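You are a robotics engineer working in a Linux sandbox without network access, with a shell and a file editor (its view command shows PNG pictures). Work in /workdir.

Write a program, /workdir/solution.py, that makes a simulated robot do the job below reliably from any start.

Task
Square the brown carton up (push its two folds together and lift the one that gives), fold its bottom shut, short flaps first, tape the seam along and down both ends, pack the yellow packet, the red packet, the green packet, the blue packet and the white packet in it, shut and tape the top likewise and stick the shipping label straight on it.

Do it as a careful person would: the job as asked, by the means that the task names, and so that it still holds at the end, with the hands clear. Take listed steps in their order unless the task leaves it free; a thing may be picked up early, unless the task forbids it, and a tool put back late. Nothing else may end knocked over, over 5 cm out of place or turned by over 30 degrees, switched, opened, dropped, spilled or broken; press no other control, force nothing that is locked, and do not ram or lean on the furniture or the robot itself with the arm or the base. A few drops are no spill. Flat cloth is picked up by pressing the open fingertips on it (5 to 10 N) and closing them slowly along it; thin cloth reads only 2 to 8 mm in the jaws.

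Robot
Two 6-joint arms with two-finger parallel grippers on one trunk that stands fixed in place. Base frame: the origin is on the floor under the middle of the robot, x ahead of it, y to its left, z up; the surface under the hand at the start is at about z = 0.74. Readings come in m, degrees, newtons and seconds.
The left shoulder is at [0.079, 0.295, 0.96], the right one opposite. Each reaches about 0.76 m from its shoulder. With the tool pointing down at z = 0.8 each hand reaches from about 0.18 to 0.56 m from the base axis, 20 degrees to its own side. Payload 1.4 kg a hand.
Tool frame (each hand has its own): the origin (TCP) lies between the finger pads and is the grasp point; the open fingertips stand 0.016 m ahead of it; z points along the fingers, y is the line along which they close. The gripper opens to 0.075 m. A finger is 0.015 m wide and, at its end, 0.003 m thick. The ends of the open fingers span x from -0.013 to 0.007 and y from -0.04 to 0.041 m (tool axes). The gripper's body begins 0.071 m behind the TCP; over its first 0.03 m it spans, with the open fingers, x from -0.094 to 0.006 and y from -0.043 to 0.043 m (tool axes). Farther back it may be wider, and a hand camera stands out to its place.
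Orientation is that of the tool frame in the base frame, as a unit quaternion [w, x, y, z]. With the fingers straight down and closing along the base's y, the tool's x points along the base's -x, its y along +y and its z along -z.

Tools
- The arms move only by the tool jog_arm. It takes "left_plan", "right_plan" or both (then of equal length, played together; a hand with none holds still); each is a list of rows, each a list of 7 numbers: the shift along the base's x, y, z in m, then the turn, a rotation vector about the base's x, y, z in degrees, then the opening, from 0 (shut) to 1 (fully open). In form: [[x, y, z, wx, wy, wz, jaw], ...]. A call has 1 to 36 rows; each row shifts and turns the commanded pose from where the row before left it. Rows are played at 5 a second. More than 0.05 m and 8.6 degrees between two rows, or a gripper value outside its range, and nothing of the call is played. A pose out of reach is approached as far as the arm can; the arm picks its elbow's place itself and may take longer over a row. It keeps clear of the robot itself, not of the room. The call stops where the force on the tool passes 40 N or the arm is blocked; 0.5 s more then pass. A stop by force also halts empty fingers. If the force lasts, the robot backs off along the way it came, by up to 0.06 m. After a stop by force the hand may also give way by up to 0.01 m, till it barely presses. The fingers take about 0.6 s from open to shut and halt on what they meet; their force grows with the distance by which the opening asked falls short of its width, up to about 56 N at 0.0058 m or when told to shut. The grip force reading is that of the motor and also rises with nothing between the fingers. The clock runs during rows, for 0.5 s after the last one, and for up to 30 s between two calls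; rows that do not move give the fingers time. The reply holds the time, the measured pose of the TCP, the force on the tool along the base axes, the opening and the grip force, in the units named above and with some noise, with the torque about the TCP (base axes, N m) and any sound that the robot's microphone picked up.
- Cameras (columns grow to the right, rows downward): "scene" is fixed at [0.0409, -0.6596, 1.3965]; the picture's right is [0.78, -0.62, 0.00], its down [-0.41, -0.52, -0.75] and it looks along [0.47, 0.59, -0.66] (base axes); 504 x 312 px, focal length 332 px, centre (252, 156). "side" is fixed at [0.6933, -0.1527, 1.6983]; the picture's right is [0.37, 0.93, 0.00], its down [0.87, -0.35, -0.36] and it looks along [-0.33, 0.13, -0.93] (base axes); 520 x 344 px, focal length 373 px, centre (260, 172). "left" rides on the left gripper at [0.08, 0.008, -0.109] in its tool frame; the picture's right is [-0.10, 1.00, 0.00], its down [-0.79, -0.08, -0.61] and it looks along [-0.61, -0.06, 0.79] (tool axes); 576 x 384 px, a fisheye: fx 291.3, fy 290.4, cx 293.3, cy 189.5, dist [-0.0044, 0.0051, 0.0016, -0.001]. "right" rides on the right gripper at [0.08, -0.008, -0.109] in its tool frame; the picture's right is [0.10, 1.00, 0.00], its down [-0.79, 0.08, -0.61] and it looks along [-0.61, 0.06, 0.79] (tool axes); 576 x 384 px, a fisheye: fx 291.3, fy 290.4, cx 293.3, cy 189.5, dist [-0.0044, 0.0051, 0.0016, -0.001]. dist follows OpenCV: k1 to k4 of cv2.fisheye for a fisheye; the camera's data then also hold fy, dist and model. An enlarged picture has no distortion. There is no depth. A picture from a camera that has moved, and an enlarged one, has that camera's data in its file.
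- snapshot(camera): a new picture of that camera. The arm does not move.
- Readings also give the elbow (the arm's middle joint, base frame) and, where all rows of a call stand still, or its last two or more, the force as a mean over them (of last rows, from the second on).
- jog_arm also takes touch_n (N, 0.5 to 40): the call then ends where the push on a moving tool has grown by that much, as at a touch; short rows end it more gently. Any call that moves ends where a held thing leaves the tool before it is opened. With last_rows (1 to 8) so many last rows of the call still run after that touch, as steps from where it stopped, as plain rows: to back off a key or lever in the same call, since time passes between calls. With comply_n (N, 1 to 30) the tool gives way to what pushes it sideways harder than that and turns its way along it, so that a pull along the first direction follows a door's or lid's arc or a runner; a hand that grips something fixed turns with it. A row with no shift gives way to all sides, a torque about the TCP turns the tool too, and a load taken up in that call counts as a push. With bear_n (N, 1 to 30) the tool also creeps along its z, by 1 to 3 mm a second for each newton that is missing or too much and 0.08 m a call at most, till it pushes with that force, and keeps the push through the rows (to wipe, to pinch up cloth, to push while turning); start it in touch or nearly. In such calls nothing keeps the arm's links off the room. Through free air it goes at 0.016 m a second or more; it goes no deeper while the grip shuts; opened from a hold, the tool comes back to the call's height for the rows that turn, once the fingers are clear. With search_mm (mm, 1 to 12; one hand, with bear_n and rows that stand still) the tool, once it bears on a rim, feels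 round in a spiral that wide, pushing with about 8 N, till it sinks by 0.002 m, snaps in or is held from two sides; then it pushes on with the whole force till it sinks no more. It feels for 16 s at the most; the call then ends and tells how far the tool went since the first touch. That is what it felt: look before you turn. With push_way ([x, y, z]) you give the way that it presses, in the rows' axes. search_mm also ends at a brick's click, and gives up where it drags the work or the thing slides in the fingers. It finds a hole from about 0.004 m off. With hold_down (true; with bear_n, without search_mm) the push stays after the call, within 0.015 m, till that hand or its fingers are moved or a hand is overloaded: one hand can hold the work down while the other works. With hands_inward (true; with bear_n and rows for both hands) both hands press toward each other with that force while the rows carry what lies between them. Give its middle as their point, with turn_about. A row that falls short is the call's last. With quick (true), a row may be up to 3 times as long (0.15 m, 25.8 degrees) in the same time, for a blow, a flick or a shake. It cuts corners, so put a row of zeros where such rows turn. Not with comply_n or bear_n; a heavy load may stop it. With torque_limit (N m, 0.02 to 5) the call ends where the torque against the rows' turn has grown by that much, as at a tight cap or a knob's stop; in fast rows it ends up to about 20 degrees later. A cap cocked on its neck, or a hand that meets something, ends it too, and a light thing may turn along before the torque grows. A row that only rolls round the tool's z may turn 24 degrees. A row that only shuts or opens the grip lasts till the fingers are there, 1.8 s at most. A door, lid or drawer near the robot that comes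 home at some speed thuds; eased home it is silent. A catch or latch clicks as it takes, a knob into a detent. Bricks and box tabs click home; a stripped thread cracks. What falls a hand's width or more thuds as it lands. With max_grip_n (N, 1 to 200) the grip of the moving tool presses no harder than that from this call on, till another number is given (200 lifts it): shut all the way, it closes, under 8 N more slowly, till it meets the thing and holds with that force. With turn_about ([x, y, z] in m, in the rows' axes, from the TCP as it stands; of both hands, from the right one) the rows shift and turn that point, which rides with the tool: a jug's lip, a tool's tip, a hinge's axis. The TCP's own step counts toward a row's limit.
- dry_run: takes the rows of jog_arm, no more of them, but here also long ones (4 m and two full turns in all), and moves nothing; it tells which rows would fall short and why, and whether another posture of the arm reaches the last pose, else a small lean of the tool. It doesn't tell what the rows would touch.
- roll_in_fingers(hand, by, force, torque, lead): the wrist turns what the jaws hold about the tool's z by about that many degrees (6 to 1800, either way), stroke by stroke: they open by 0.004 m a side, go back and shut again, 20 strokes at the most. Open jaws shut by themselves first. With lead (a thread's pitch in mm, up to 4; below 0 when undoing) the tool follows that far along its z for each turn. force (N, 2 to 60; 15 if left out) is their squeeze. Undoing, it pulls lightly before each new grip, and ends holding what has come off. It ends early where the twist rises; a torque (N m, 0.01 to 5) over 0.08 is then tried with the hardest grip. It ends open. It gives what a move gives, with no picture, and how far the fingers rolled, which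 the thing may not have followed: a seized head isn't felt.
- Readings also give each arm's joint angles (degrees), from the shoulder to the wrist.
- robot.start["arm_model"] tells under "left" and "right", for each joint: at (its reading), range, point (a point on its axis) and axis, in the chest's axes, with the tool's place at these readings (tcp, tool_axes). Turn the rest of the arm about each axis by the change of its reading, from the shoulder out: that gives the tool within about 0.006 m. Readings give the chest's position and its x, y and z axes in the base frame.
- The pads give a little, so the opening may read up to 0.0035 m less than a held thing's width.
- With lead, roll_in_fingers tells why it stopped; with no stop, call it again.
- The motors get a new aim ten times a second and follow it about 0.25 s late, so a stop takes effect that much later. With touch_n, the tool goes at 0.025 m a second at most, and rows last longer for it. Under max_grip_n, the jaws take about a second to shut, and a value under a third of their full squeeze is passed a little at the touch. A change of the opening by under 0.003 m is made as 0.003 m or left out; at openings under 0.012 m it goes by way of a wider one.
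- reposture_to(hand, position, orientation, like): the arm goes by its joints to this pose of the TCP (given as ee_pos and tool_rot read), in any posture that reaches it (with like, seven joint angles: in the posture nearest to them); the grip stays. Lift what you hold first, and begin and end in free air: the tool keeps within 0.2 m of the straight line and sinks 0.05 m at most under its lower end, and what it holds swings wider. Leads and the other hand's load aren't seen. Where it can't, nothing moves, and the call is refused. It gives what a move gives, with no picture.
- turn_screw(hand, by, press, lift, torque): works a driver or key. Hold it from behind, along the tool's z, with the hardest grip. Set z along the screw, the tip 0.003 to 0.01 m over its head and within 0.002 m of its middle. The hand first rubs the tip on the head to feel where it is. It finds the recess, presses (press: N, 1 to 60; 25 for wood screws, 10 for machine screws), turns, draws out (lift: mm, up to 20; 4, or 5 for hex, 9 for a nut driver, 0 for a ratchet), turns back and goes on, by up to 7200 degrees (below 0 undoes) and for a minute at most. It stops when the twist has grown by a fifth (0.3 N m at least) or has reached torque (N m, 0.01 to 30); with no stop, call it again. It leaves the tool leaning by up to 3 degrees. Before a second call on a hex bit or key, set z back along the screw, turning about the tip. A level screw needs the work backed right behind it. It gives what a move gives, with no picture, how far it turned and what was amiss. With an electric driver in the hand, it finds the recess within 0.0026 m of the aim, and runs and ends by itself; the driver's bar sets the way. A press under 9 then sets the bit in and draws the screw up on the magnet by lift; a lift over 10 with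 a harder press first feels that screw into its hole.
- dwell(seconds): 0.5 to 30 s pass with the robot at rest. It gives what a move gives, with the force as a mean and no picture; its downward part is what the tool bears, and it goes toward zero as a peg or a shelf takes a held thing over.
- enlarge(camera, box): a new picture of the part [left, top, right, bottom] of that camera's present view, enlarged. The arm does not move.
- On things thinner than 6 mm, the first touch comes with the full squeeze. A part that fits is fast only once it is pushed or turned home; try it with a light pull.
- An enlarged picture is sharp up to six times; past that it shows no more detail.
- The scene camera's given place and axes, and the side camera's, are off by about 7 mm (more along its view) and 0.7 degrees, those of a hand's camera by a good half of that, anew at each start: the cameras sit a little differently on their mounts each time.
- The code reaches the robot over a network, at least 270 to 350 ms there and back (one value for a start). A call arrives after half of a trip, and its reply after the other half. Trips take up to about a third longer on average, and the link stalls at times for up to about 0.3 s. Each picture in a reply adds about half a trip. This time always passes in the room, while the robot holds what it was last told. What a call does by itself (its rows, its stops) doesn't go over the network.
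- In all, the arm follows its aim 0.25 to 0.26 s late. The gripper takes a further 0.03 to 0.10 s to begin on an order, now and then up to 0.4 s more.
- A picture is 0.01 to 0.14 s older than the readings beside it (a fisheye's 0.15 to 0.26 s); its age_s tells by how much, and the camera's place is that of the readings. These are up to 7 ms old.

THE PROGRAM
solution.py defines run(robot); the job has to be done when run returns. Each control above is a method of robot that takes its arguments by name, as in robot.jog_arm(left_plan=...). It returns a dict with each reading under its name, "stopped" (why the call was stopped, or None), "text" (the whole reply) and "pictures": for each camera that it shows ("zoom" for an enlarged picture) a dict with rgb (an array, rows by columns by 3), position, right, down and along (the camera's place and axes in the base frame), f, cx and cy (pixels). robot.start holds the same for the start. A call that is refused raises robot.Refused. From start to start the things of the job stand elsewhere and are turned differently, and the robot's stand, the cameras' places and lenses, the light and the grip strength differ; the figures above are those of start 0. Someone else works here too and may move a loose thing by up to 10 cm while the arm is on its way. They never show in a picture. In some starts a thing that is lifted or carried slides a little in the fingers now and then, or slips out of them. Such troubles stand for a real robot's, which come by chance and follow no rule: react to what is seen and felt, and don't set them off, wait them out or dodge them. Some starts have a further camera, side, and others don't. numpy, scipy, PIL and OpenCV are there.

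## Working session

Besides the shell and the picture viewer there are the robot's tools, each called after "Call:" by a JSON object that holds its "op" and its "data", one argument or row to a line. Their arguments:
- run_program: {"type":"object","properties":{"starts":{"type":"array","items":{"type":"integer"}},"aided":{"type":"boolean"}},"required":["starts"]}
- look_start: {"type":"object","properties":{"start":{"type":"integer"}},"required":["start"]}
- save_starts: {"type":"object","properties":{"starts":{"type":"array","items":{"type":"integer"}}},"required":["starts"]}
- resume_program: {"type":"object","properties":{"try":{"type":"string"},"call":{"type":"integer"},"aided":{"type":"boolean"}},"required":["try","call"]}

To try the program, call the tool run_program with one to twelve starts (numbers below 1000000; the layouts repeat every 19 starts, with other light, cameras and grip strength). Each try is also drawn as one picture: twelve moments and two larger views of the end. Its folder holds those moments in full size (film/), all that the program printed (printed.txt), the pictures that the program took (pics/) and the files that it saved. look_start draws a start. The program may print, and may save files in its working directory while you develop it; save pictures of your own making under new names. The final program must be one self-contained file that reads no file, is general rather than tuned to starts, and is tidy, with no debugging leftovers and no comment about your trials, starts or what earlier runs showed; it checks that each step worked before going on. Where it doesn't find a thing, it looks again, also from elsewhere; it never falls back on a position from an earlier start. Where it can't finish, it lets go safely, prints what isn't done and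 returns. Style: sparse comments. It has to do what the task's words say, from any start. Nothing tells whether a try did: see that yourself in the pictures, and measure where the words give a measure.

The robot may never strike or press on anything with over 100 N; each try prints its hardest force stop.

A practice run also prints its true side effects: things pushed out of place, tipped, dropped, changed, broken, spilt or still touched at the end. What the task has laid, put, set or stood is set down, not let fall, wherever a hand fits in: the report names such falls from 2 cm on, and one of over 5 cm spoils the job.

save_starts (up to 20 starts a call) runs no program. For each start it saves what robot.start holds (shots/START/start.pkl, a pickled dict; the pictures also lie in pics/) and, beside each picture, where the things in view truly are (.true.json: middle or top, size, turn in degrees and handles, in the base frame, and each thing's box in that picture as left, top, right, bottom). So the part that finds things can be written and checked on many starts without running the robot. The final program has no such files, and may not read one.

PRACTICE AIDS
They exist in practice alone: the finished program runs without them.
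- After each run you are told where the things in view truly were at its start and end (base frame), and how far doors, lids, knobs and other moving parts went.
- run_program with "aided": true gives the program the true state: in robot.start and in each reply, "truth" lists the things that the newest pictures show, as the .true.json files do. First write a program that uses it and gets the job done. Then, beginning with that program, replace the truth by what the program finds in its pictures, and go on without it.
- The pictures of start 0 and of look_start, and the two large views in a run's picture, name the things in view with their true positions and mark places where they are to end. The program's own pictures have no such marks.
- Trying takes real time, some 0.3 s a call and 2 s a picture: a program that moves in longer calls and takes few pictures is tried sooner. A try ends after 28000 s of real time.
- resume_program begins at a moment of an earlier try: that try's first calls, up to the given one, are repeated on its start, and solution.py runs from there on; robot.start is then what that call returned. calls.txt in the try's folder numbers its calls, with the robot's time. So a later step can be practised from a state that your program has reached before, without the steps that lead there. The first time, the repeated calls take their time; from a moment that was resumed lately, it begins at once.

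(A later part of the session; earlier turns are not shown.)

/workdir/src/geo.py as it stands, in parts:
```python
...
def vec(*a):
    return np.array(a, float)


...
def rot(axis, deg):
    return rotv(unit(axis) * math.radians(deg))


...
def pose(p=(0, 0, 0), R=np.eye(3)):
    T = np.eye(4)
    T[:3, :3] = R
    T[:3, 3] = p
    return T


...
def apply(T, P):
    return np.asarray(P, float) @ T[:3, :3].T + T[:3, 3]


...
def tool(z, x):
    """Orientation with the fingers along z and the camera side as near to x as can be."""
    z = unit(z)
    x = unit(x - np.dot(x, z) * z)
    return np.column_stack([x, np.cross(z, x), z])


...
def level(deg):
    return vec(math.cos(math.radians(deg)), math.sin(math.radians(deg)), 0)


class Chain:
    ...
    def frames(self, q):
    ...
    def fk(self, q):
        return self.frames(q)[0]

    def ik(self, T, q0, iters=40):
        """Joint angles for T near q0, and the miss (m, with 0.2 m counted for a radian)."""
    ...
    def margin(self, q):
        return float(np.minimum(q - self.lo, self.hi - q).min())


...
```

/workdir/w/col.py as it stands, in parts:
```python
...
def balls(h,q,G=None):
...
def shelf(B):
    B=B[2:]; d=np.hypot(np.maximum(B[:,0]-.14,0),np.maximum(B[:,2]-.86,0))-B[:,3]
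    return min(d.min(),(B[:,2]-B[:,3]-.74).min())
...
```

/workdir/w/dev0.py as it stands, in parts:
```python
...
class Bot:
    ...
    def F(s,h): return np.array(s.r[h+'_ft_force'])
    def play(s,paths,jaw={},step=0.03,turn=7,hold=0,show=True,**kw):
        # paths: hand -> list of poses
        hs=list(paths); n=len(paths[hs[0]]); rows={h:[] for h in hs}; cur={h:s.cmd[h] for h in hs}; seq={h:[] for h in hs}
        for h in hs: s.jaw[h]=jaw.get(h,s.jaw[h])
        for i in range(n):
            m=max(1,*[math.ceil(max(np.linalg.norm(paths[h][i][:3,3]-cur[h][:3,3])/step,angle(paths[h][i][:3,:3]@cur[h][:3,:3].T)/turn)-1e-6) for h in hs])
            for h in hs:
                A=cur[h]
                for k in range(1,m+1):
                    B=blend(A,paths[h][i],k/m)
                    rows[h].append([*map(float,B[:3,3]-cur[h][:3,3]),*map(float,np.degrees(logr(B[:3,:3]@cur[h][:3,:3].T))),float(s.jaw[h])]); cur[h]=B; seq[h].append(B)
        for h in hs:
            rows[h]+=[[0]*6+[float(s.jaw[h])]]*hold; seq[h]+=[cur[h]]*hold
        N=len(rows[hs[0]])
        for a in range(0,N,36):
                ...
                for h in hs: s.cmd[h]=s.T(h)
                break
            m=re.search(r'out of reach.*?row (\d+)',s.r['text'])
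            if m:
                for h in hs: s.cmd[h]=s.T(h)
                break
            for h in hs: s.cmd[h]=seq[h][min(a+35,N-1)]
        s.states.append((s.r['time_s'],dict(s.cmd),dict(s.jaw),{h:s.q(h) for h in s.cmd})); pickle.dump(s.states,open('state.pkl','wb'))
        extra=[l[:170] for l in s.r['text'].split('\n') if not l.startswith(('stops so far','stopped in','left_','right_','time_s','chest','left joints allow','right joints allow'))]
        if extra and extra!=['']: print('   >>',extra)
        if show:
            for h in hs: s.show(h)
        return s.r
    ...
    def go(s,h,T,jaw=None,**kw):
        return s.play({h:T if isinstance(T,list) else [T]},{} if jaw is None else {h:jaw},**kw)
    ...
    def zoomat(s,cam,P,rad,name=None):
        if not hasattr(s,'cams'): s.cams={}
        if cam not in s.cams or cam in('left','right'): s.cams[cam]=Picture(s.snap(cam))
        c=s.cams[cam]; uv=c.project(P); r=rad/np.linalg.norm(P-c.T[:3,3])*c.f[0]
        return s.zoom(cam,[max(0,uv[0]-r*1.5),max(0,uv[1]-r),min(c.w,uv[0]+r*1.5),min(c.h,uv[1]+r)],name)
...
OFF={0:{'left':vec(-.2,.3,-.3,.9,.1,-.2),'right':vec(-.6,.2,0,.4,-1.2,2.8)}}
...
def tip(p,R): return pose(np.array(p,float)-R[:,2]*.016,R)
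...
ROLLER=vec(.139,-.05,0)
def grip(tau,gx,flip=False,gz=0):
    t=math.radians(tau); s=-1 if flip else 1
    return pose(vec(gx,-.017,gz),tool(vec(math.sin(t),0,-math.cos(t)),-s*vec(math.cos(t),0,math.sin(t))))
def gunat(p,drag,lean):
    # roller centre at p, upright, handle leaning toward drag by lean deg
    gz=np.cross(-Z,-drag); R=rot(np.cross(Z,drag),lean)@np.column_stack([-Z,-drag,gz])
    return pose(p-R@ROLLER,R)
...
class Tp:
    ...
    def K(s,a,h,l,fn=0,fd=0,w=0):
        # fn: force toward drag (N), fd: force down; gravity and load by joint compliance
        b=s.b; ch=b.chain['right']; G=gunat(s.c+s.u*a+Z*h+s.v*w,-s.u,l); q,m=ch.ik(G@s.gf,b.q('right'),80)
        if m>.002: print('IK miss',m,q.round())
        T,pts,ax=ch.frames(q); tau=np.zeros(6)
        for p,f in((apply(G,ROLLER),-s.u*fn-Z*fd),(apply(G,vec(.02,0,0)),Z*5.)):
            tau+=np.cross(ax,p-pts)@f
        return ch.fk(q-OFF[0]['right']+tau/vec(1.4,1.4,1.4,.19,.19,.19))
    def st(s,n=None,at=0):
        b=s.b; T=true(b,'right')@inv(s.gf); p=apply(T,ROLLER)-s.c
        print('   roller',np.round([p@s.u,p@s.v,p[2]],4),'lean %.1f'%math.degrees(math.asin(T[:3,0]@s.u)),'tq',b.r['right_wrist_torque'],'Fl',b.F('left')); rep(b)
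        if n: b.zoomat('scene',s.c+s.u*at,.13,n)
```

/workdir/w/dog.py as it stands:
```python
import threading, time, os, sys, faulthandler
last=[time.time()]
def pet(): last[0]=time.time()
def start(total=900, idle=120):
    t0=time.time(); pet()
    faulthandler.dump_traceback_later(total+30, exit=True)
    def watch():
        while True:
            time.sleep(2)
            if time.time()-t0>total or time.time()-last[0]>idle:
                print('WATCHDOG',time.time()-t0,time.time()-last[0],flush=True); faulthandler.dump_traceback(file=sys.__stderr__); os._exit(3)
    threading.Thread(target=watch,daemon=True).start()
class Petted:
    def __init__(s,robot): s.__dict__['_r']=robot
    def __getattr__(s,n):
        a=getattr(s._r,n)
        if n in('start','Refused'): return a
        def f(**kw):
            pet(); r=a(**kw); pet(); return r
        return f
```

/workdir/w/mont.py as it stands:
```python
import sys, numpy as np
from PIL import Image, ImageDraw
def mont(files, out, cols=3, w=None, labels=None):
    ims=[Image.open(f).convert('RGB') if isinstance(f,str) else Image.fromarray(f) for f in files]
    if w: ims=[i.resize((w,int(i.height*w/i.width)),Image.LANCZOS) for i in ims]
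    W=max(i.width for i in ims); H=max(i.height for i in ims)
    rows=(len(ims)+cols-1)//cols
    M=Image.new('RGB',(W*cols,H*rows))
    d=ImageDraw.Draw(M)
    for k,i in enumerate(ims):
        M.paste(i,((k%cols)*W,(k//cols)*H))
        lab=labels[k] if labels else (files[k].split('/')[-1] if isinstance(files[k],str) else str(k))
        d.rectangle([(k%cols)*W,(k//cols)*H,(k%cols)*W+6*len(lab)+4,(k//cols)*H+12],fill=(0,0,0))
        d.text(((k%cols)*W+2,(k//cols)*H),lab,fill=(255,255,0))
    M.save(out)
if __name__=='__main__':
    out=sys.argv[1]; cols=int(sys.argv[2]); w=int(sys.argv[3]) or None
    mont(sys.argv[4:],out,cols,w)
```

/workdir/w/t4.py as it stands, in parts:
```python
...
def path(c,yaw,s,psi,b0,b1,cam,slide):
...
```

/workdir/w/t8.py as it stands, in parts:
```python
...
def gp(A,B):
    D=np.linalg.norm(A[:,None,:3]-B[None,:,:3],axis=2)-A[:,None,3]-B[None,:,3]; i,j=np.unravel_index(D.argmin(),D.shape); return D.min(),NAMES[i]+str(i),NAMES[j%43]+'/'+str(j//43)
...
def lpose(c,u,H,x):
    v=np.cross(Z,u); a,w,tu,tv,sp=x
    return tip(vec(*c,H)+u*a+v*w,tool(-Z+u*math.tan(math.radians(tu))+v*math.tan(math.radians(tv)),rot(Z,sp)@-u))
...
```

```bash
cd /workdir; sed -i 's/Z\*5\.)):/Z*2.6)):/; s/vec(1.4,1.4,1.4,.19,.19,.19)/KQ/' w/dev0.py; cat >> w/dev0.py <<'E'
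KQ=vec(1.8,1.8,1.8,.18,.18,.18)
def load(b,h,T,f,p=None,q0=None):
    ch=b.chain[h]; q,m=ch.ik(T,b.q(h) if q0 is None else q0,80)
    if m>.002: print('IK miss',h,m,q.round())
    T,pts,ax=ch.frames(q); p=apply(T,vec(0,0,.016)) if p is None else p
    return ch.fk(q-OFF[0][h]+np.cross(ax,p-pts)@f/KQ)
def jq(b,h,qs,n=8,**kw):
    c=b.chain[h]; q0=c.ik(b.cmd[h],b.q(h))[0]; P=[]
    for q1 in qs:
        q1=np.array(q1,float); P+=[c.fk(q0+(q1-q0)*s) for s in np.linspace(0,1,n+1)[1:]]; q0=q1
    return b.go(h,P,**kw)
E
cat > solution.py <<'E'
import sys; sys.path.insert(0,'/workdir/w')
from dev0 import *
def run(robot):
    sys.stdout=open('log.txt','w',buffering=1)
    b=Bot(robot,600,'047_start0')
    c=vec(.404,-.217,.929); t=Tp(b,c,-84); K=t.K; st=t.st; u,v=t.u,t.v
    sn=lambda a: math.sin(math.radians(a)); cs=lambda a: math.cos(math.radians(a)); tn=lambda a: sn(a)/cs(a)
    b.go('right',[K(.17,-.052,0),K(.14,-.052,0)],step=.012); st()
    b.go('right',[K(.136,-.052,0,6)],turn=3,hold=1); st()
    b.go('right',[K(.136,-.005,0,6)]+[K(.122+.014*cs(p),.014*sn(p),0,6*cs(p),7*sn(p)) for p in(0,30,60,90)]+[K(.03,.014,3,1,7)],step=.008,turn=3); st('a0',.05)
    b.go('left',pose(b.cmd['left'][:3,3]-b.cmd['left'][:3,2]*.05,b.cmd['left'][:3,:3]),show=False)
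    jq(b,'left',[[45,15,75,55,80,-10],[5,0,90,50,80,0]],jaw=0,step=.045)
    b.go('right',[K(.03-.14*s,.014,3+85*s,1,7) for s in np.linspace(0,1,15)],step=.03,turn=4); st('a1')
    Lp=lambda h,f: load(b,'left',tip(c-v*.055+Z*h,tool(-Z+u*tn(43)+v*tn(10),rot(Z,20)@-u)),-Z*f,q0=vec(59,43,64,29,79,9))
    q=b.chain['left'].ik(Lp(.05,0),vec(59,43,64,29,79,9))[0]
    jq(b,'left',[[50,10,75,35,80,5],q],step=.045)
    b.go('left',[Lp(0,0),Lp(0,12)],step=.012,turn=3); st('a2')
    b.go('right',[K(-.122-.014*cs(p),.014*sn(p),88,-6*cs(p),7*sn(p)) for p in(90,60,30,0)],step=.008,turn=3); st()
    b.go('right',[K(-.136,-.052,88,-6)],step=.008,turn=3); st('a3',-.1); b.zoomat('side',c-u*.15,.25,'a4')
    b.go('right',[K(-.14,-.052,88,0)],step=.008,turn=3); st()
    b.go('left',[Lp(0,0),Lp(.05,0)],step=.02)
    jq(b,'left',[[50,10,75,35,80,5],[5,0,90,50,80,0]],step=.045); st(); b.zoomat('side',c-u*.15,.25,'a5')
E
cd w; python3 fake0.py 0; grep -i "miss\|reach" /tmp/fk/log.txt | head
```

```text
(no output)
```

Call:
{"op": "resume_program", "data": {
  "try": "047_start0",
  "call": 242,
  "aided": true
}}

```text
start 0: the program ran to its end; ended at 432 s after 39 calls; force stops 0; side effects: ct gun is still touched; ct carton front bottom is still touched; picture: runs/052_start0/film.png
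truly, at the start (base frame, m): brown carton middle [0.377, -0.099, 0.742], turned -89.0 degrees; yellow packet middle [0.328, 0.108, 0.757], turned 93.0 degrees; brown carton inside top [0.332, -0.1, 0.828], turned -89.0 degrees; red packet middle [0.227, 0.166, 0.757], turned 83.0 degrees; green packet middle [0.424, 0.13, 0.757], turned -78.0 degrees; blue packet middle [0.408, 0.246, 0.757], turned 23.0 degrees; white packet middle [0.558, 0.033, 0.757], turned -92.0 degrees; shipping label middle [0.582, 0.194, 0.815], turned -97.0 degrees; brown carton left bottom flap middle [0.286, -0.066, 0.749], turned to 0.0 degrees (shut 90.0, open 0.0); brown carton front bottom flap middle [0.283, -0.101, 0.742], turned to 0.0 degrees (shut 90.0, open 0.0); brown carton left wall middle [0.376, -0.064, 0.749], turned to 2.0 degrees (shut 90.0, open 0.0); brown carton back bottom flap middle [0.286, -0.271, 0.752], turned to 0.0 degrees (shut 90.0, open 0.0); brown carton left top flap middle [0.466, -0.062, 0.749], turned to 0.0 degrees (shut 90.0, open 0.0); label feeder middle [0.608, 0.191, 0.777], turned -97.0 degrees; brown carton front top flap middle [0.471, -0.097, 0.742], turned to 0.0 degrees (shut 90.0, open 0.0); brown carton back wall middle [0.38, -0.269, 0.752], turned to 178.0 degrees (shut 90.0, open 0.0)
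truly, at the end (base frame, m): brown carton middle [0.302, 0.09, 0.876], turned -82.0 degrees; yellow packet middle [0.301, 0.26, 0.757], turned 98.0 degrees; brown carton inside top [0.388, 0.102, 0.921], turned -82.0 degrees; red packet middle [0.227, 0.166, 0.757], turned 83.0 degrees; green packet middle [0.412, 0.276, 0.757], turned -82.0 degrees; blue packet middle [0.395, 0.346, 0.757], turned 8.0 degrees; white packet middle [0.558, 0.033, 0.757], turned -92.0 degrees; shipping label middle [0.582, 0.194, 0.815], turned -97.0 degrees; brown carton front bottom flap middle [0.345, 0.096, 0.929], turned to 87.4 degrees (shut 90.0, open 0.0); brown carton right bottom flap middle [0.399, 0.024, 0.924], turned to 89.6 degrees (shut 90.0, open 0.0); red tape gun middle [0.382, 0.028, 0.98], turned -86.0 degrees; brown carton back bottom flap middle [0.431, 0.108, 0.929], turned to 87.7 degrees (shut 90.0, open 0.0); brown carton left bottom flap middle [0.377, 0.18, 0.924], turned to 89.6 degrees (shut 90.0, open 0.0); brown carton right wall middle [0.405, -0.019, 0.876], turned to 89.9 degrees (shut 90.0, open 0.0); brown carton back wall middle [0.474, 0.114, 0.876], turned to 90.1 degrees (shut 90.0, open 0.0); brown carton left wall middle [0.371, 0.223, 0.876], turned to 89.9 degrees (shut 90.0, open 0.0)
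truly, parts that move: brown carton left bottom flap turns from 90 (shut) to 0 (open) degrees: 0 at the start, 0 to 90 on the way, 89.6 at the end; brown carton front bottom flap turns from 90 (shut) to 0 (open) degrees: 0 at the start, 0 to 90.3 on the way, 87.4 at the end; brown carton left wall turns from 90 (shut) to 0 (open) degrees: 2 at the start, 2 to 90.7 on the way, 89.9 at the end; brown carton back bottom flap turns from 90 (shut) to 0 (open) degrees: 0 at the start, 0 to 87.7 on the way, 87.7 at the end; brown carton left top flap turns from 90 (shut) to 0 (open) degrees: 0 at the start, 0 to 1.2 on the way, 1.2 at the end; brown carton front top flap turns from 90 (shut) to 0 (open) degrees: 0 at the start, 0 to 0 on the way, 0 at the end; brown carton back wall turns from 90 (shut) to 0 (open) degrees: 178 at the start, 89.3 to 178 on the way, 90.1 at the end; brown carton right bottom flap turns from 90 (shut) to 0 (open) degrees: 90 at the start, 87.5 to 90 on the way, 89.6 at the end
```

```bash
cd /workdir; D=$(./last); echo $D; cut -c1-130 $D/log.txt; python3 w/mont.py /tmp/m.png 3 520 $D/a?.png; tail -1 $D/calls.txt
```

```text
/workdir/runs/052_start0
t379 r p[ 0.432 -0.388  1.06 ] e[ -2.   3. -20.] er4.9 F[ 4.  -3.5 -2.3] o0.0218 g56 q[-26 -22 144 -26  59  -6]
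   roller [ 0.1377 -0.0002 -0.0516] lean -0.1 tq [0.06, 0.07, 0.06] Fl [-0.6  4.2 11.4]
   C [0.317, -0.226, 0.876] -84.0 90 backB=87 backW=92 frontB=90 leftB=90 leftW=88 rightB=90
   >> ['heard: rip']
t382 r p[ 0.431 -0.38   1.059] e[  4. -25.  -1.] er10.0 F[ 5.9 -9.9 -2.3] o0.0218 g56 q[-24 -23 145 -26  60  -6]
   roller [ 0.1303 -0.0011 -0.053 ] lean 0.1 tq [-1.08, -0.23, 0.06] Fl [-1.5  4.4 10.6]
   C [0.317, -0.226, 0.876] -84.0 90 backB=87 backW=92 frontB=90 leftB=90 leftW=88 rightB=90
   >> ['heard: rip']
t390 r p[ 0.409 -0.305  1.087] e[ -1. -37.  -5.] er15.3 F[  3.5 -12.9  -3. ] o0.0231 g56 q[  5 -34 136   1  97 -19]
   roller [ 0.103  -0.0441 -0.025 ] lean 15.8 tq [-1.69, -0.33, 0.56] Fl [-1.8  6.6 13.4]
   C [0.304, -0.214, 0.877] -90.0 90 backB=88 backW=89 frontB=90 leftB=90 leftW=91 rightB=90
   >> ['heard: snap']
t397 l p[0.439 0.237 1.072] e[-1. -1. -2.] er0.9 F[6.  1.2 3.9] o0.0183 g0 q[ 5  0 90 51 80  0]
t404 r p[0.375 0.07  0.98 ] e[-0. -6. -2.] er2.5 F[-0.5 -8.2  2.8] o0.0218 g56 q[ 70  40 109 -62 160 -84]
   roller [-0.1164 -0.0007 -0.0166] lean 80.0 tq [-0.26, -0.07, 0.09] Fl [ 0.6 -0.2  0.4]
   C [0.302, 0.09, 0.876] -82.0 90 backB=83 backW=90 frontB=83 leftB=89 leftW=90 rightB=89 rightW=90
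t410 l p[ 0.349 -0.215  0.999] e[4. 0. 5.] er1.3 F[-7.5 10.4 -5.7] o0.0000 g43 q[58 46 46 44 80  2]
   >> ['left hand out of reach, approached as far as the arm can: row 11 (row 11: the arm would meet the other arm; short by 0.005
t413 l p[ 0.332 -0.19   0.902] e[0. 0. 0.] er0.0 F[-0.2  1.   1.8] o0.0000 g43 q[58 47 61 39 80  2]
   roller [-0.1177 -0.0008 -0.0171] lean 79.5 tq [-0.19, -0.1, 0.02] Fl [-0.2  1.   1.8]
   C [0.302, 0.09, 0.876] -82.0 90 backB=83 backW=90 frontB=83 leftB=89 leftW=90 rightB=89 rightW=90
   >> ['right hand out of reach, approached as far as the arm can: row 1 (row 1: the arm would meet the other arm; short by 0.004 
t416 r p[0.375 0.071 0.982] e[0. 0. 0.] er0.0 F[-0.9 -5.2  1.6] o0.0218 g56 q[ 70  40 109 -62 160 -84]
   roller [-0.1181 -0.0006 -0.0169] lean 79.4 tq [-0.19, -0.09, -0.01] Fl [0.5 0.1 3.3]
   C [0.302, 0.09, 0.876] -82.0 90 backB=83 backW=90 frontB=83 leftB=89 leftW=90 rightB=89 rightW=90
   >> ['right hand out of reach, approached as far as the arm can: row 3 (row 3: the arm would meet the other arm; short by 0.007 
t419 r p[0.376 0.073 0.972] e[0. 0. 0.] er0.0 F[-2.9 -8.7  5.2] o0.0218 g56 q[ 70  42 108 -63 161 -86]
   roller [-0.1169 -0.002  -0.0195] lean 81.9 tq [-0.21, 0.12, 0.15] Fl [-0.5  0.3  2.1]
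   C [0.302, 0.09, 0.876] -82.0 90 backB=88 backW=90 frontB=87 leftB=90 leftW=90 rightB=90 rightW=90
   >> ['right hand out of reach, approached as far as the arm can: row 1 (row 1: the arm would meet the other arm; short by 0.007 
t422 r p[0.376 0.073 0.972] e[0. 0. 0.] er0.0 F[-2.1 -6.3  6.3] o0.0218 g56 q[ 70  43 108 -63 161 -86]
   roller [-0.1168 -0.002  -0.0199] lean 82.0 tq [-0.22, 0.08, 0.21] Fl [-0.2  1.5  1.6]
   C [0.302, 0.09, 0.876] -82.0 90 backB=88 backW=90 frontB=87 leftB=90 leftW=90 rightB=90 rightW=90
t426 l p[ 0.348 -0.215  0.992] e[ 3.  0. -2.] er1.0 F[-5.9 11.4 -4.1] o0.0000 g43 q[58 46 47 44 80  2]
t430 l p[0.443 0.243 1.07 ] e[ 2.  5. -3.] er1.2 F[ 5.3 -0.1  3.4] o0.0000 g43 q[ 5  1 90 50 81  0]
   roller [-0.1169 -0.0022 -0.0195] lean 81.9 tq [-0.21, 0.06, 0.17] Fl [ 5.3 -0.1  3.4]
   C [0.302, 0.09, 0.876] -82.0 90 backB=88 backW=90 frontB=87 leftB=90 leftW=90 rightB=90 rightW=90
281 431.8 s enlarge
```

View /tmp/m.png

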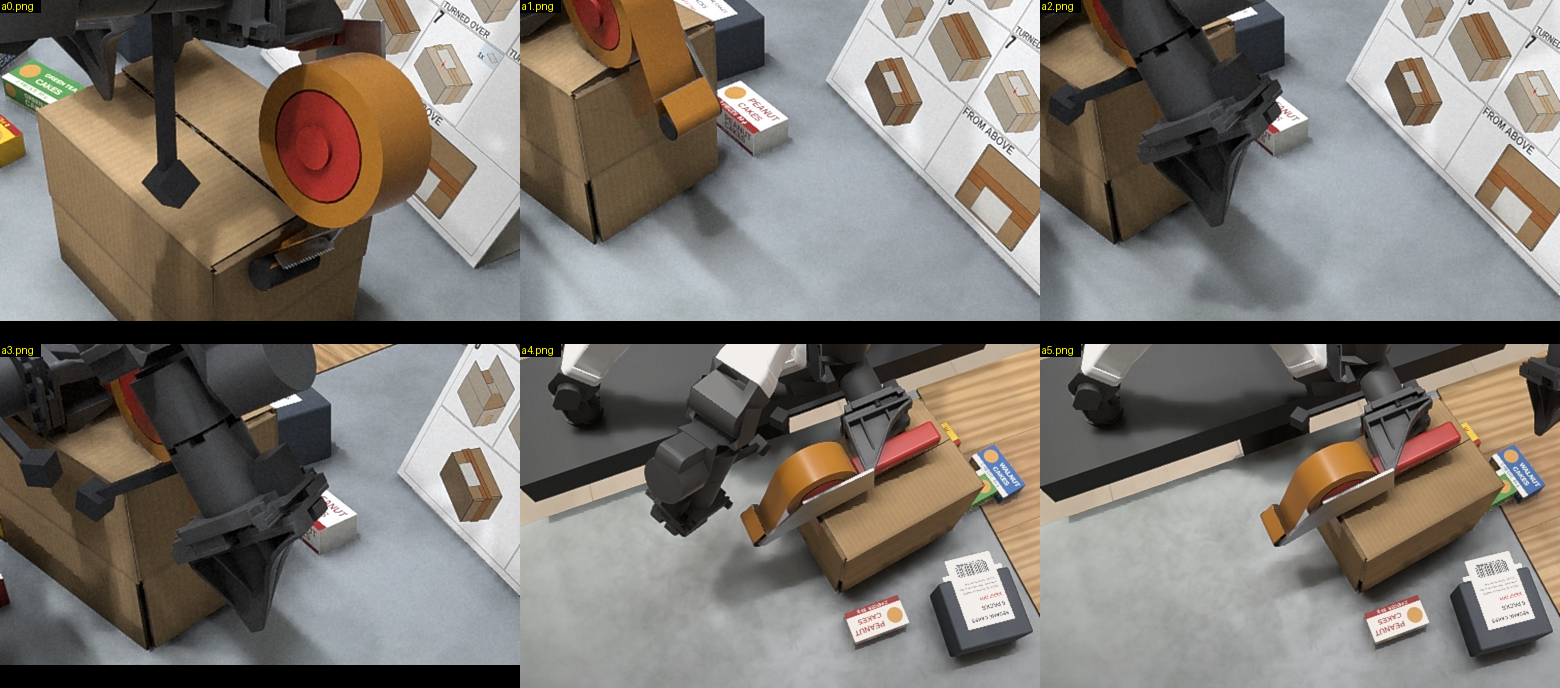

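```bash
cd /workdir; python3 - <<'E'
s=open('solution.py').read()
a=s.index("    b.go('right',[K(.136,-.005"); e=s.index("    b.go('left',pose(b.cmd")
s=s[:a]+"""    b.go('right',[K(.136,-.02,0,6,-1),K(.136,.0,0,5,-1),K(.132,.018,0,2,0)],step=.008,turn=3); st()
    b.go('right',[K(.118,.02,0,0,0),K(.116,.014,0,0,7)],step=.008,turn=3); st()
    b.go('right',[K(.03,.014,3,1,7)],step=.008,turn=3); st('a0',.05)
"""+s[e:]
open('solution.py','w').write(s)
E
cd w; python3 fake0.py 0; grep -i "miss\|reach" /tmp/fk/log.txt | head
```

```text
(no output)
```

Call:
{"op": "resume_program", "data": {
  "try": "047_start0",
  "call": 242,
  "aided": true
}}

```text
start 0: the program ran to its end; ended at 437 s after 45 calls; force stops 0; side effects: ct gun is still touched; picture: runs/053_start0/film.png
truly, at the start (base frame, m): brown carton middle [0.377, -0.099, 0.742], turned -89.0 degrees; yellow packet middle [0.328, 0.108, 0.757], turned 93.0 degrees; brown carton inside top [0.332, -0.1, 0.828], turned -89.0 degrees; red packet middle [0.227, 0.166, 0.757], turned 83.0 degrees; green packet middle [0.424, 0.13, 0.757], turned -78.0 degrees; blue packet middle [0.408, 0.246, 0.757], turned 23.0 degrees; white packet middle [0.558, 0.033, 0.757], turned -92.0 degrees; shipping label middle [0.582, 0.194, 0.815], turned -97.0 degrees; brown carton left bottom flap middle [0.286, -0.066, 0.749], turned to 0.0 degrees (shut 90.0, open 0.0); brown carton front bottom flap middle [0.283, -0.101, 0.742], turned to 0.0 degrees (shut 90.0, open 0.0); brown carton left wall middle [0.376, -0.064, 0.749], turned to 2.0 degrees (shut 90.0, open 0.0); brown carton back bottom flap middle [0.286, -0.271, 0.752], turned to 0.0 degrees (shut 90.0, open 0.0); brown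 carton left top flap middle [0.466, -0.062, 0.749], turned to 0.0 degrees (shut 90.0, open 0.0); label feeder middle [0.608, 0.191, 0.777], turned -97.0 degrees; brown carton front top flap middle [0.471, -0.097, 0.742], turned to 0.0 degrees (shut 90.0, open 0.0); brown carton back wall middle [0.38, -0.269, 0.752], turned to 178.0 degrees (shut 90.0, open 0.0)
truly, at the end (base frame, m): brown carton middle [0.316, -0.221, 0.876], turned -86.0 degrees; yellow packet middle [0.328, 0.108, 0.757], turned 93.0 degrees; brown carton inside top [0.402, -0.214, 0.921], turned -86.0 degrees; red packet middle [0.227, 0.166, 0.757], turned 83.0 degrees; green packet middle [0.424, 0.13, 0.757], turned -78.0 degrees; blue packet middle [0.408, 0.246, 0.757], turned 23.0 degrees; white packet middle [0.558, 0.033, 0.757], turned -92.0 degrees; shipping label middle [0.582, 0.194, 0.815], turned -97.0 degrees; red tape gun middle [0.382, 0.039, 0.986], turned -86.0 degrees; brown carton left wall middle [0.393, -0.095, 0.876], turned to 88.4 degrees (shut 90.0, open 0.0); brown carton left bottom flap middle [0.395, -0.138, 0.923], turned to 90.0 degrees (shut 90.0, open 0.0); brown carton left top flap middle [0.393, -0.096, 0.787], turned to 1.2 degrees (shut 90.0, open 0.0); brown carton front bottom flap middle [0.359, -0.217, 0.927], turned to 90.3 degrees (shut 90.0, open 0.0); brown carton back bottom flap middle [0.446, -0.215, 0.927], turned to 90.3 degrees (shut 90.0, open 0.0); label feeder middle [0.608, 0.191, 0.777], turned -97.0 degrees; brown carton back wall middle [0.489, -0.212, 0.876], turned to 91.6 degrees (shut 90.0, open 0.0)
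truly, parts that move: brown carton left bottom flap turns from 90 (shut) to 0 (open) degrees: 0 at the start, 0 to 90 on the way, 90 at the end; brown carton front bottom flap turns from 90 (shut) to 0 (open) degrees: 0 at the start, 0 to 90.3 on the way, 90.3 at the end; brown carton left wall turns from 90 (shut) to 0 (open) degrees: 2 at the start, 2 to 88.4 on the way, 88.4 at the end; brown carton back bottom flap turns from 90 (shut) to 0 (open) degrees: 0 at the start, 0 to 90.3 on the way, 90.3 at the end; brown carton left top flap turns from 90 (shut) to 0 (open) degrees: 0 at the start, 0 to 1.2 on the way, 1.2 at the end; brown carton front top flap turns from 90 (shut) to 0 (open) degrees: 0 at the start, -2.9 to 0 on the way, -2.9 at the end; brown carton back wall turns from 90 (shut) to 0 (open) degrees: 178 at the start, 91.6 to 178 on the way, 91.6 at the end; brown carton right bottom flap turns from 90 (shut) to 0 (open) degrees: 90 at the start, 90 to 90 on the way, 90 at the end
```

```bash
cd /workdir; D=$(./last); echo $D; cut -c1-130 $D/log.txt; python3 w/mont.py /tmp/m.png 3 520 $D/a?.png; tail -1 $D/calls.txt
```

```text
/workdir/runs/053_start0
t379 r p[ 0.432 -0.387  1.061] e[ -1.   4. -19.] er4.5 F[ 4.  -3.4 -2.7] o0.0218 g56 q[-26 -22 144 -26  59  -6]
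   roller [ 0.1386  0.0005 -0.0509] lean 0.3 tq [0.05, 0.0, 0.06] Fl [-0.7  4.3 11.4]
   C [0.317, -0.226, 0.876] -84.0 90 backB=87 backW=92 frontB=90 leftB=90 leftW=88 rightB=90
   >> ['heard: rip']
t382 r p[ 0.43  -0.38   1.058] e[  4. -25.  -2.] er9.8 F[  6.2 -10.2  -2.4] o0.0218 g56 q[-24 -23 145 -26  60  -6]
   roller [ 0.13   -0.002  -0.0545] lean -0.0 tq [-1.09, -0.25, 0.02] Fl [-1.8  4.6 10.7]
   C [0.317, -0.226, 0.876] -84.0 90 backB=87 backW=92 frontB=90 leftB=90 leftW=88 rightB=90
   >> ['heard: rip, rip']
t387 r p[ 0.428 -0.371  1.128] e[ -1.   2. -16.] er4.1 F[ 1.2 -0.8 -8.5] o0.0218 g57 q[-24 -26 130  -8  59  -3]
   roller [ 0.1095 -0.0034  0.019 ] lean -3.6 tq [0.03, -0.16, -0.06] Fl [-1.6  4.8 11.4]
   C [0.317, -0.226, 0.876] -84.0 90 backB=87 backW=92 frontB=90 leftB=90 leftW=88 rightB=90
t391 r p[ 0.428 -0.364  1.122] e[ 6.  2. 25.] er5.1 F[-2.3 -0.9  9. ] o0.0218 g56 q[-21 -28 133  -9  64  -4]
   roller [ 0.1109 -0.0007  0.01  ] lean -1.1 tq [0.4, 0.38, 0.1] Fl [-0.3  4.2  9.7]
   C [0.317, -0.226, 0.876] -84.0 90 backB=90 backW=92 frontB=90 leftB=90 leftW=88 rightB=90
   >> ['heard: rip, rip']
t395 r p[ 0.418 -0.267  1.124] e[ 9.  1. 33.] er7.5 F[ 1.9 -0.5  8.3] o0.0218 g56 q[  5 -34 136  -7  89  -5]
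   roller [0.0227 0.0008 0.0097] lean 1.8 tq [0.22, 0.07, 0.07] Fl [-0.5  3.5 10.6]
   C [0.317, -0.226, 0.876] -84.0 90 backB=90 backW=92 frontB=90 leftB=90 leftW=88 rightB=90
t403 l p[0.439 0.24  1.073] e[-2.  2. -1.] er0.9 F[-3.2 -0.6 -3.5] o0.0181 g0 q[ 5  0 90 51 80  0]
   >> ['heard: rip, rip, rip, rip']
t409 r p[0.376 0.074 0.983] e[ 1. -2. -0.] er8.8 F[-1.9 -6.6  3.5] o0.0218 g56 q[ 70  39 109 -58 159 -88]
   roller [-0.1127  0.0027  0.0057] lean 86.5 tq [-1.0, -0.1, 0.01] Fl [ 3.1 -0.6  2.4]
   C [0.317, -0.226, 0.876] -84.0 90 backB=90 backW=92 frontB=90 leftB=90 leftW=88
t416 l p[ 0.347 -0.219  0.998] e[ 2. -4.  4.] er1.4 F[-7.2  9.8 -3.9] o0.0002 g0 q[58 46 44 44 80  2]
   >> ['left hand out of reach, approached as far as the arm can: row 11 (row 11: the arm would meet the other arm; short by 0.008
t419 l p[ 0.344 -0.21   0.938] e[0. 0. 0.] er0.0 F[-2.3  7.4 27.6] o0.0002 g0 q[58 45 60 34 79  2]
   roller [-0.1159  0.0048  0.0051] lean 85.8 tq [-0.98, -0.03, 0.05] Fl [-2.3  7.4 27.6]
   C [0.322, -0.226, 0.876] -84.0 90 backB=90 backW=92 frontB=90 frontT=-3 leftB=90 leftW=88 rightB=90
   >> ['right hand out of reach, approached as far as the arm can: row 1 (row 1: the arm would meet the other arm; short by 0.004 
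t422 r p[0.376 0.076 0.984] e[0. 0. 0.] er0.0 F[-0.9 -3.   5.3] o0.0218 g56 q[ 70  40 109 -59 159 -88]
   roller [-0.1159  0.0048  0.0051] lean 85.8 tq [-0.96, -0.05, 0.14] Fl [-4.3 12.2 24.4]
   C [0.322, -0.226, 0.876] -84.0 90 backB=90 backW=92 frontB=90 frontT=-3 leftB=90 leftW=88 rightB=90
   >> ['right hand out of reach, approached as far as the arm can: row 3 (row 3: the arm would meet the other arm; short by 0.009 
t424 r p[0.378 0.079 0.972] e[0. 0. 0.] er0.0 F[-0.1 -2.9  7.4] o0.0218 g56 q[ 70  42 108 -60 159 -92]
   roller [-0.1157  0.0039  0.0045] lean 89.3 tq [-1.28, -0.08, 0.19] Fl [-3.3 10.6 25.1]
   C [0.322, -0.226, 0.876] -84.0 90 backB=90 backW=92 frontB=90 frontT=-3 leftB=90 leftW=88 rightB=90
   >> ['right hand out of reach, approached as far as the arm can: row 1 (row 1: the arm would meet the other arm; short by 0.006 
t428 r p[0.378 0.079 0.972] e[0. 0. 0.] er0.0 F[-0.8 -2.6  6.7] o0.0218 g56 q[ 70  43 108 -60 159 -92]
   roller [-0.1157  0.0039  0.0039] lean 89.3 tq [-1.24, -0.1, 0.19] Fl [-1.8  6.9 27.3]
   C [0.322, -0.226, 0.876] -84.0 90 backB=90 backW=92 frontB=90 frontT=-3 leftB=90 leftW=88 rightB=90
   >> ['left hand out of reach, approached as far as the arm can: row 1 (row 1: the arm would meet the other arm; short by 0.007 m
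t430 l p[ 0.344 -0.211  0.938] e[0. 0. 0.] er0.0 F[-1.2  8.  26.8] o0.0002 g0 q[58 45 60 34 79  2]
t435 l p[0.432 0.259 1.037] e[ -9.  22. -37.] er7.9 F[2.9 0.9 1.2] o0.0002 g0 q[ 2  3 92 53 81 -2]
   roller [-0.1146  0.0022  0.0046] lean 89.7 tq [-1.23, -0.08, 0.05] Fl [2.9 0.9 1.2]
   C [0.316, -0.221, 0.876] -86.0 90 backB=90 backW=92 frontB=90 leftB=90 leftW=88
287 436.3 s enlarge
```

View /tmp/m.png

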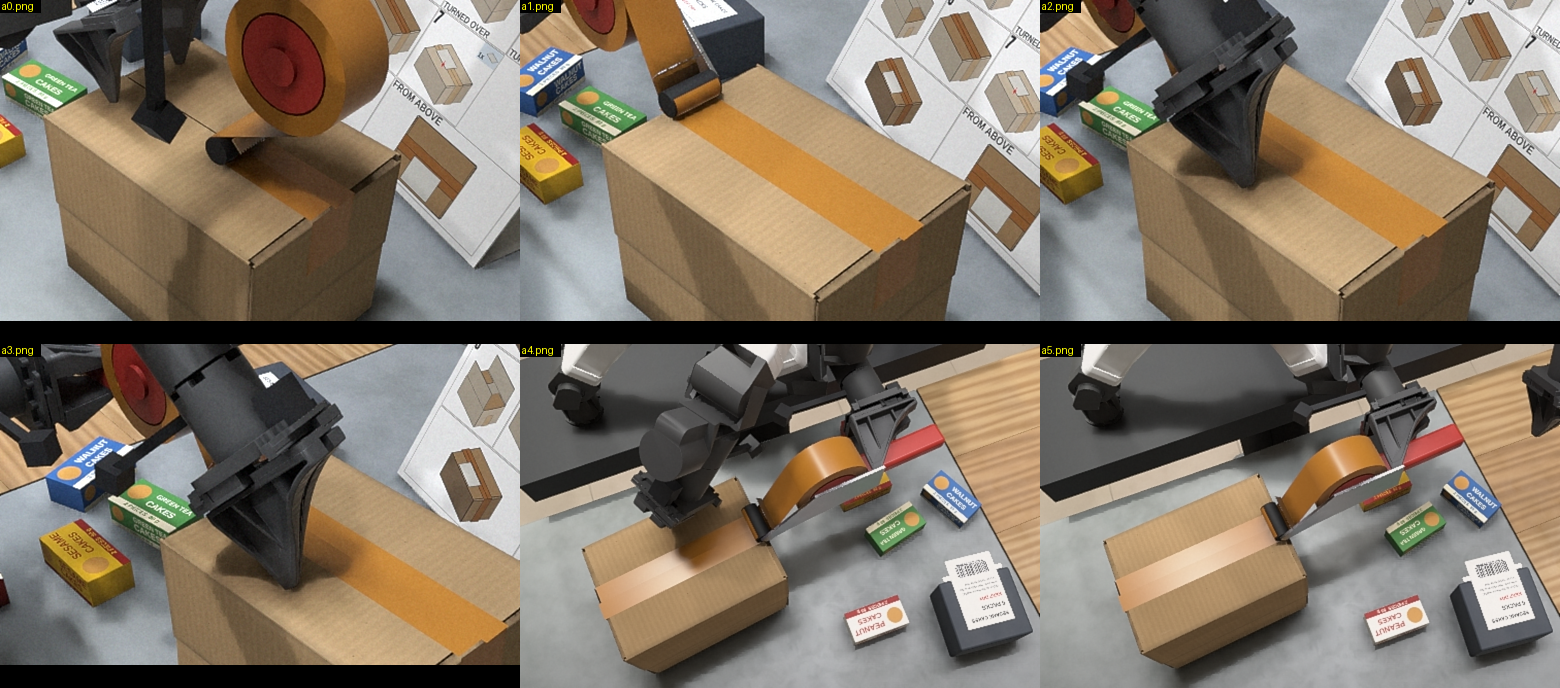

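```bash
cd /workdir/w
grep -o "would meet[^)]*)" ../runs/053_start0/*.txt | head -3; cat > t9.py <<'E'
from t8 import *
import dev0
b=type('B',(),{})(); b.chain=ch; b.q=lambda h: {'left':vec(59,43,64,29,79,9),'right':vec(70,40,109,-58,159,-88)}[h]
c=vec(.404,-.217,.929); t=Tp(b,c,-84); u,v=t.u,t.v; tn=lambda a: math.tan(math.radians(a))
Lp=lambda h,f: load(b,'left',tip(c-v*.055+Z*h,tool(-Z+u*tn(43)+v*tn(10),rot(Z,20)@-u)),-Z*f)
for name,qr in(('act',vec(70,39,109,-58,159,-88)),('cmd',ch['right'].ik(t.K(-.11,.014,88,1,7),b.q('right'))[0])):
  for f in(0,6,9,12):
    ql=ch['left'].ik(Lp(0,f),b.q('left'))[0]; print(name,f,ql.round(1),qr.round(),gp(balls('left',ql),balls('right',qr)))
for t,cmd,jaw,q in pickle.load(open(f'../runs/052_start0/state.pkl','rb'))[-7:]+pickle.load(open(f'../runs/053_start0/state.pkl','rb'))[-7:]:
    print(t,q['left'],q['right'],gp(balls('left',q['left']),balls('right',q['right'])))
E
python3 t9.py
```

```text
../runs/053_start0/log.txt:would meet the other arm; short by 0.008 m and 1.0 degrees)
../runs/053_start0/log.txt:would meet the other arm; short by 0.004 m and 1.0 degrees)
../runs/053_start0/log.txt:would meet the other arm; short by 0.009 m and 1.0 degrees)
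act 0 [57.9 44.5 59.7 32.5 79.2  1.5] [ 70.  39. 109. -58. 159. -88.] (np.float64(0.033637943122699805), 'upper7', 'j5/0')
act 6 [57.9 46.4 61.  37.1 80.1  1.2] [ 70.  39. 109. -58. 159. -88.] (np.float64(0.026640692234693238), 'upper7', 'j5/0')
act 9 [57.9 47.3 61.7 39.4 80.5  1.1] [ 70.  39. 109. -58. 159. -88.] (np.float64(0.02318834421987015), 'upper7', 'j5/0')
act 12 [57.9 48.3 62.4 41.6 80.9  1. ] [ 70.  39. 109. -58. 159. -88.] (np.float64(0.019787668926054033), 'upper7', 'j5/0')
cmd 0 [57.9 44.5 59.7 32.5 79.2  1.5] [ 70.  40. 109. -62. 159. -83.] (np.float64(0.03414652330795807), 'upper7', 'j5/0')
cmd 6 [57.9 46.4 61.  37.1 80.1  1.2] [ 70.  40. 109. -62. 159. -83.] (np.float64(0.02710695408769382), 'upper7', 'j5/0')
cmd 9 [57.9 47.3 61.7 39.4 80.5  1.1] [ 70.  40. 109. -62. 159. -83.] (np.float64(0.020653776479098655), 'hand1133', 'hand11/0')
cmd 12 [57.9 48.3 62.4 41.6 80.9  1. ] [ 70.  40. 109. -62. 159. -83.] (np.float64(0.015544046898909127), 'hand1133', 'hand11/0')
410.3 [57.6 45.7 45.5 44.5 79.6  2.1] [ 70.3  40.2 109.2 -62.4 160.4 -84.4] (np.float64(0.03116061453782066), 'upper7', 'j5/0')
413.4 [57.8 46.8 60.8 38.6 80.   1.8] [ 70.3  40.2 109.2 -62.4 160.4 -84.4] (np.float64(0.023318679975648175), 'hand1133', 'hand11/0')
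416.0 [57.8 46.8 60.9 38.6 80.   1.8] [ 70.3  40.2 109.1 -62.4 160.4 -84.4] (np.float64(0.02340978749571878), 'hand1133', 'hand11/0')
418.6 [57.8 46.9 60.9 38.6 80.   1.8] [ 70.3  42.5 108.1 -63.2 161.  -86.5] (np.float64(0.02458456789119863), 'hand1133', 'hand11/0')
422.3 [57.8 46.9 60.9 38.6 80.   1.8] [ 70.3  42.6 108.1 -63.2 161.  -86.5] (np.float64(0.024500627133281862), 'hand1133', 'hand11/0')
425.5 [57.9 45.7 46.7 43.6 79.9  1.5] [ 70.3  42.6 108.  -63.2 161.  -86.6] (np.float64(0.03742133795914147), 'upper6', 'j5/0')
430.4 [ 4.6  0.6 89.9 49.9 80.9 -0.3] [ 70.3  42.6 108.  -63.3 161.1 -86.6] (np.float64(0.12372509674985141), 'hand1133', 'hand6/0')
415.8 [58.  46.4 44.5 44.5 79.8  2.3] [ 70.3  39.5 109.2 -58.6 159.  -88.3] (np.float64(0.02837579676897046), 'upper7', 'j5/0')
418.9 [57.6 44.7 59.9 33.6 78.9  2. ] [ 70.3  39.6 109.1 -58.8 158.6 -88.3] (np.float64(0.03429197400759538), 'upper7', 'j5/0')
421.6 [57.7 44.8 59.6 33.9 79.   2. ] [ 70.3  39.6 109.1 -58.8 158.6 -88.3] (np.float64(0.03399659377455642), 'upper7', 'j5/0')
424.1 [57.7 44.9 59.6 33.9 79.   2. ] [ 70.3  42.5 107.8 -59.9 159.3 -91.5] (np.float64(0.040524358976958115), 'upper6', 'j5/0')
427.7 [57.7 44.8 59.6 33.8 79.   2. ] [ 70.3  42.6 107.8 -60.  159.3 -91.5] (np.float64(0.04119747902070645), 'upper6', 'j5/0')
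429.9 [57.7 44.8 59.6 33.8 79.   2. ] [ 70.3  42.6 107.8 -60.  159.3 -91.6] (np.float64(0.041197528180846994), 'upper6', 'j5/0')
434.7 [ 2.4  3.2 91.6 53.2 80.6 -2.4] [ 70.3  42.6 107.8 -60.1 159.7 -91.7] (np.float64(0.12439514840678992), 'hand426', 'hand6/0')
```

```bash
cd /workdir/w; sed -i 's/^KQ=.*/KQ=vec(1.8,4,4,.33,.19,.2)/; s/Z\*2\.6)):/Z*4.7)):/' dev0.py; python3 - <<'E'
s=open('dev0.py').read()
s=s.replace("        extra=[l[:170]","        for h in hs:\n            if not s.r['stopped'] and 'out of reach' not in s.r['text']: s.log.append((h,s.cmd[h],s.q(h),s.F(h),np.array(s.r[h+'_wrist_torque'])))\n        pickle.dump(s.log,open('ft.pkl','wb'))\n        extra=[l[:170]")
open('dev0.py','w').write(s)
E
cat > t9.py <<'E'
from t8 import *
def ld(h,q,pf):
    T,pts,ax=ch[h].frames(q); return q+sum(np.cross(ax,p-pts)@f for p,f in pf)/KQ
def rights(c,u,H,tau,l2):
    g=grip(tau,-.042,True,-.007); K=[(.136,-.05,0,0,0),(.136,.012,0,0,0),(.06,.012,10,0,0),(-.06,.012,30,0,0),(-.11,.012,l2,1,7),(-.136,.012,l2,0,0),(-.136,-.01,l2,-6,0),(-.136,-.05,l2,-6,0)]
    P=[gunat(vec(*c,H)+u*a+Z*z,-u,l) for a,z,l,_,_ in K]; q,m=ch['right'].ik(P[0]@g,vec(-20,-15,140,-25,60,0),60); mg=99; Bs=[]
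    for G,k in zip(P,K):
        q,m=ch['right'].ik(G@g,q,40); qc=ld('right',q,[(apply(G,ROLLER),-u*k[3]-Z*k[4]),(G[:3,3],Z*4.7)]); mg=min(mg,ch['right'].margin(qc) if m<.001 else -99); Bs.append(balls('right',qc,G))
    return mg,Bs,q
def bestleft(c,u,H,B):
    def f(x,o=False):
        T=lpose(c,u,H,x*[.001,.001,1,1,1]); q,m=ch['left'].ik(T,vec(50,50,45,60,80,-20),25); qc=ld('left',q,[(T[:3,3],-Z*12)]); L=balls('left',q); g=gp(balls('left',qc),B)
        if o: return g,q
        return -g[0]*1000+m*5000+max(0,8-ch['left'].margin(q))*5+max(0,abs(x[0])-105)+max(0,abs(x[1])-65)+max(0,H-.002-(L[-11:,2]-L[-11:,3]).min())*3000
    r=min((minimize(f,np.array(x,float),method='Nelder-Mead',options=dict(maxfev=300,initial_simplex=np.array(x)+np.vstack([np.zeros(5),np.diag([30,30,12,12,30])]))) for x in([0,-50,25,10,70],[-30,-50,30,0,100],[-30,50,30,0,0])),key=lambda r:r.fun)
    return r.x,f(r.x,True)
for H,c,hd in((.929,(.404,-.217),96),(.929,(.40,-.25),92),(.929,(.40,-.17),96),(.929,(.43,-.2),96),(.843,(.43,-.18),96),(.843,(.46,-.15),96),(.843,(.46,-.15),105)):
    u=-level(hd)
    for tau,l2 in itertools.product((0,8),(80,92)):
        mg,Bs,q=rights(c,u,H,tau,l2)
        if mg<3: print(H,c,tau,l2,'-',q.round()); continue
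        x,(g,ql)=bestleft(c,u,H,np.vstack(Bs[-4:]))
        print(H,c,hd,tau,l2,'m%d sh%d'%(mg,1000*min(shelf(B) for B in Bs)),'gap%d'%(g[0]*1000),g[1:],x.round(),ql.round(),flush=True)
E
timeout 570 python3 t9.py
```

```text
0.929 (0.404, -0.217) 96 0 80 m18 sh56 gap25 ('hand224', 'gun1/0') [-42. -65.  28.  25.  60.] [ 61.  39.  65.  42. 100.  37.]
0.929 (0.404, -0.217) 96 0 92 m17 sh28 gap26 ('fore12', 'fore/1') [ -4. -64.  36.  24.  45.] [62. 43. 60. 36. 96. 25.]
0.929 (0.404, -0.217) 96 8 80 m10 sh57 gap21 ('hand224', 'gun1/0') [-66. -65.  27.  23.  47.] [60. 37. 68. 43. 99. 22.]
0.929 (0.404, -0.217) 96 8 92 m10 sh32 gap28 ('hand325', 'gun1/0') [-42. -65.  28.  27.  59.] [ 62.  39.  65.  41. 102.  36.]
0.929 (0.4, -0.25) 92 0 80 m18 sh57 gap16 ('hand325', 'gun1/0') [-51. -57.  32.  25.  46.] [61. 42. 61. 39. 95. 20.]
0.929 (0.4, -0.25) 92 0 92 m15 sh40 gap20 ('fore12', 'fore/1') [-27. -65.  33.  24.  59.] [61. 46. 55. 41. 95. 36.]
0.929 (0.4, -0.25) 92 8 80 m9 sh57 gap14 ('hand224', 'gun1/0') [-60. -65.  34.  21.  51.] [59. 39. 67. 36. 91. 27.]
0.929 (0.4, -0.25) 92 8 92 m9 sh46 gap21 ('hand325', 'gun1/0') [-48. -65.  30.  23.  54.] [61. 44. 57. 44. 95. 29.]
0.929 (0.4, -0.17) 96 0 80 m16 sh54 gap29 ('hand325', 'gun1/0') [-39. -65.  29.  27.  59.] [ 59.  28.  84.  32. 100.  35.]
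0.929 (0.4, -0.17) 96 0 92 m15 sh28 gap36 ('fore13', 'fore/0') [-24. -55.  21.  31.  73.] [ 61.  36.  70.  44. 109.  48.]
0.929 (0.4, -0.17) 96 8 80 m8 sh57 gap27 ('fore13', 'fore/1') [-43. -65.  25.  25.  67.] [ 59.  30.  79.  39. 101.  42.]
0.929 (0.4, -0.17) 96 8 92 m8 sh32 gap37 ('fore13', 'fore/0') [-16. -65.  26.  28.  67.] [ 61.  34.  73.  39. 104.  44.]
0.929 (0.43, -0.2) 96 0 80 m20 sh57 gap26 ('hand527', 'gun1/0') [-42. -65.  28.  25.  59.] [57. 39. 66. 41. 98. 34.]
0.929 (0.43, -0.2) 96 0 92 m20 sh48 gap33 ('hand325', 'gun1/0') [-39. -65.  25.  28.  62.] [ 59.  41.  61.  45. 104.  36.]
0.929 (0.43, -0.2) 96 8 80 m12 sh57 gap17 ('hand527', 'gun1/0') [-40. -54.  35.  30.  58.] [56. 34. 78. 27. 98. 33.]
0.929 (0.43, -0.2) 96 8 92 m12 sh53 gap32 ('hand325', 'gun1/0') [-45. -65.  26.  28.  54.] [ 59.  40.  64.  42. 103.  27.]
0.843 (0.43, -0.18) 96 0 80 m16 sh36 gap30 ('fore12', 'fore/1') [-37. -65.  17.  17.  67.] [56. 50. 61. 46. 97. 39.]
0.843 (0.43, -0.18) 96 0 92 m16 sh5 gap37 ('hand426', 'gun1/0') [ 62.  24.  45.   4. -52.] [ 52.  62.  51.  26.  70. -86.]
0.843 (0.43, -0.18) 96 8 80 m11 sh36 gap26 ('fore11', 'fore/1') [ -2. -65.  28.  17.  71.] [55. 49. 67. 32. 90. 46.]
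0.843 (0.43, -0.18) 96 8 92 m11 sh4 gap35 ('hand325', 'gun1/0') [ 13. -65.  26.  16.  70.] [56. 54. 57. 39. 91. 46.]
0.843 (0.46, -0.15) 96 0 80 m16 sh36 gap35 ('fore12', 'fore/1') [ -5. -58.  21.  21.  75.] [52. 50. 64. 38. 96. 45.]
0.843 (0.46, -0.15) 96 0 92 m16 sh6 gap46 ('fore11', 'fore/0') [ 32. -64.  38.   7.  16.] [ 52.  53.  60.  30.  76. -10.]
0.843 (0.46, -0.15) 96 8 80 m13 sh36 gap34 ('fore11', 'fore/1') [ -6. -65.  23.  18.  72.] [51. 49. 65. 38. 93. 42.]
0.843 (0.46, -0.15) 96 8 92 m13 sh5 gap47 ('fore12', 'fore/0') [ 22. -65.  30.  15.  41.] [53. 54. 57. 36. 86. 14.]
0.843 (0.46, -0.15) 105 0 80 m18 sh20 gap39 ('hand527', 'gun1/0') [-21. -65.  19.  25.  71.] [ 55.  50.  64.  41. 106.  50.]
0.843 (0.46, -0.15) 105 0 92 m15 sh6 gap46 ('fore11', 'fore/1') [ 28. -64.  33.  16.  39.] [54. 55. 56. 33. 92. 21.]
0.843 (0.46, -0.15) 105 8 80 m18 sh25 gap36 ('fore12', 'fore/0') [ -5. -65.  26.  24.  67.] [ 55.  48.  69.  31. 102.  47.]
0.843 (0.46, -0.15) 105 8 92 m17 sh4 gap49 ('hand1133', 'gun1/1') [ 34. -55.  38.   8.  13.] [52. 56. 56. 30. 82. -6.]
```

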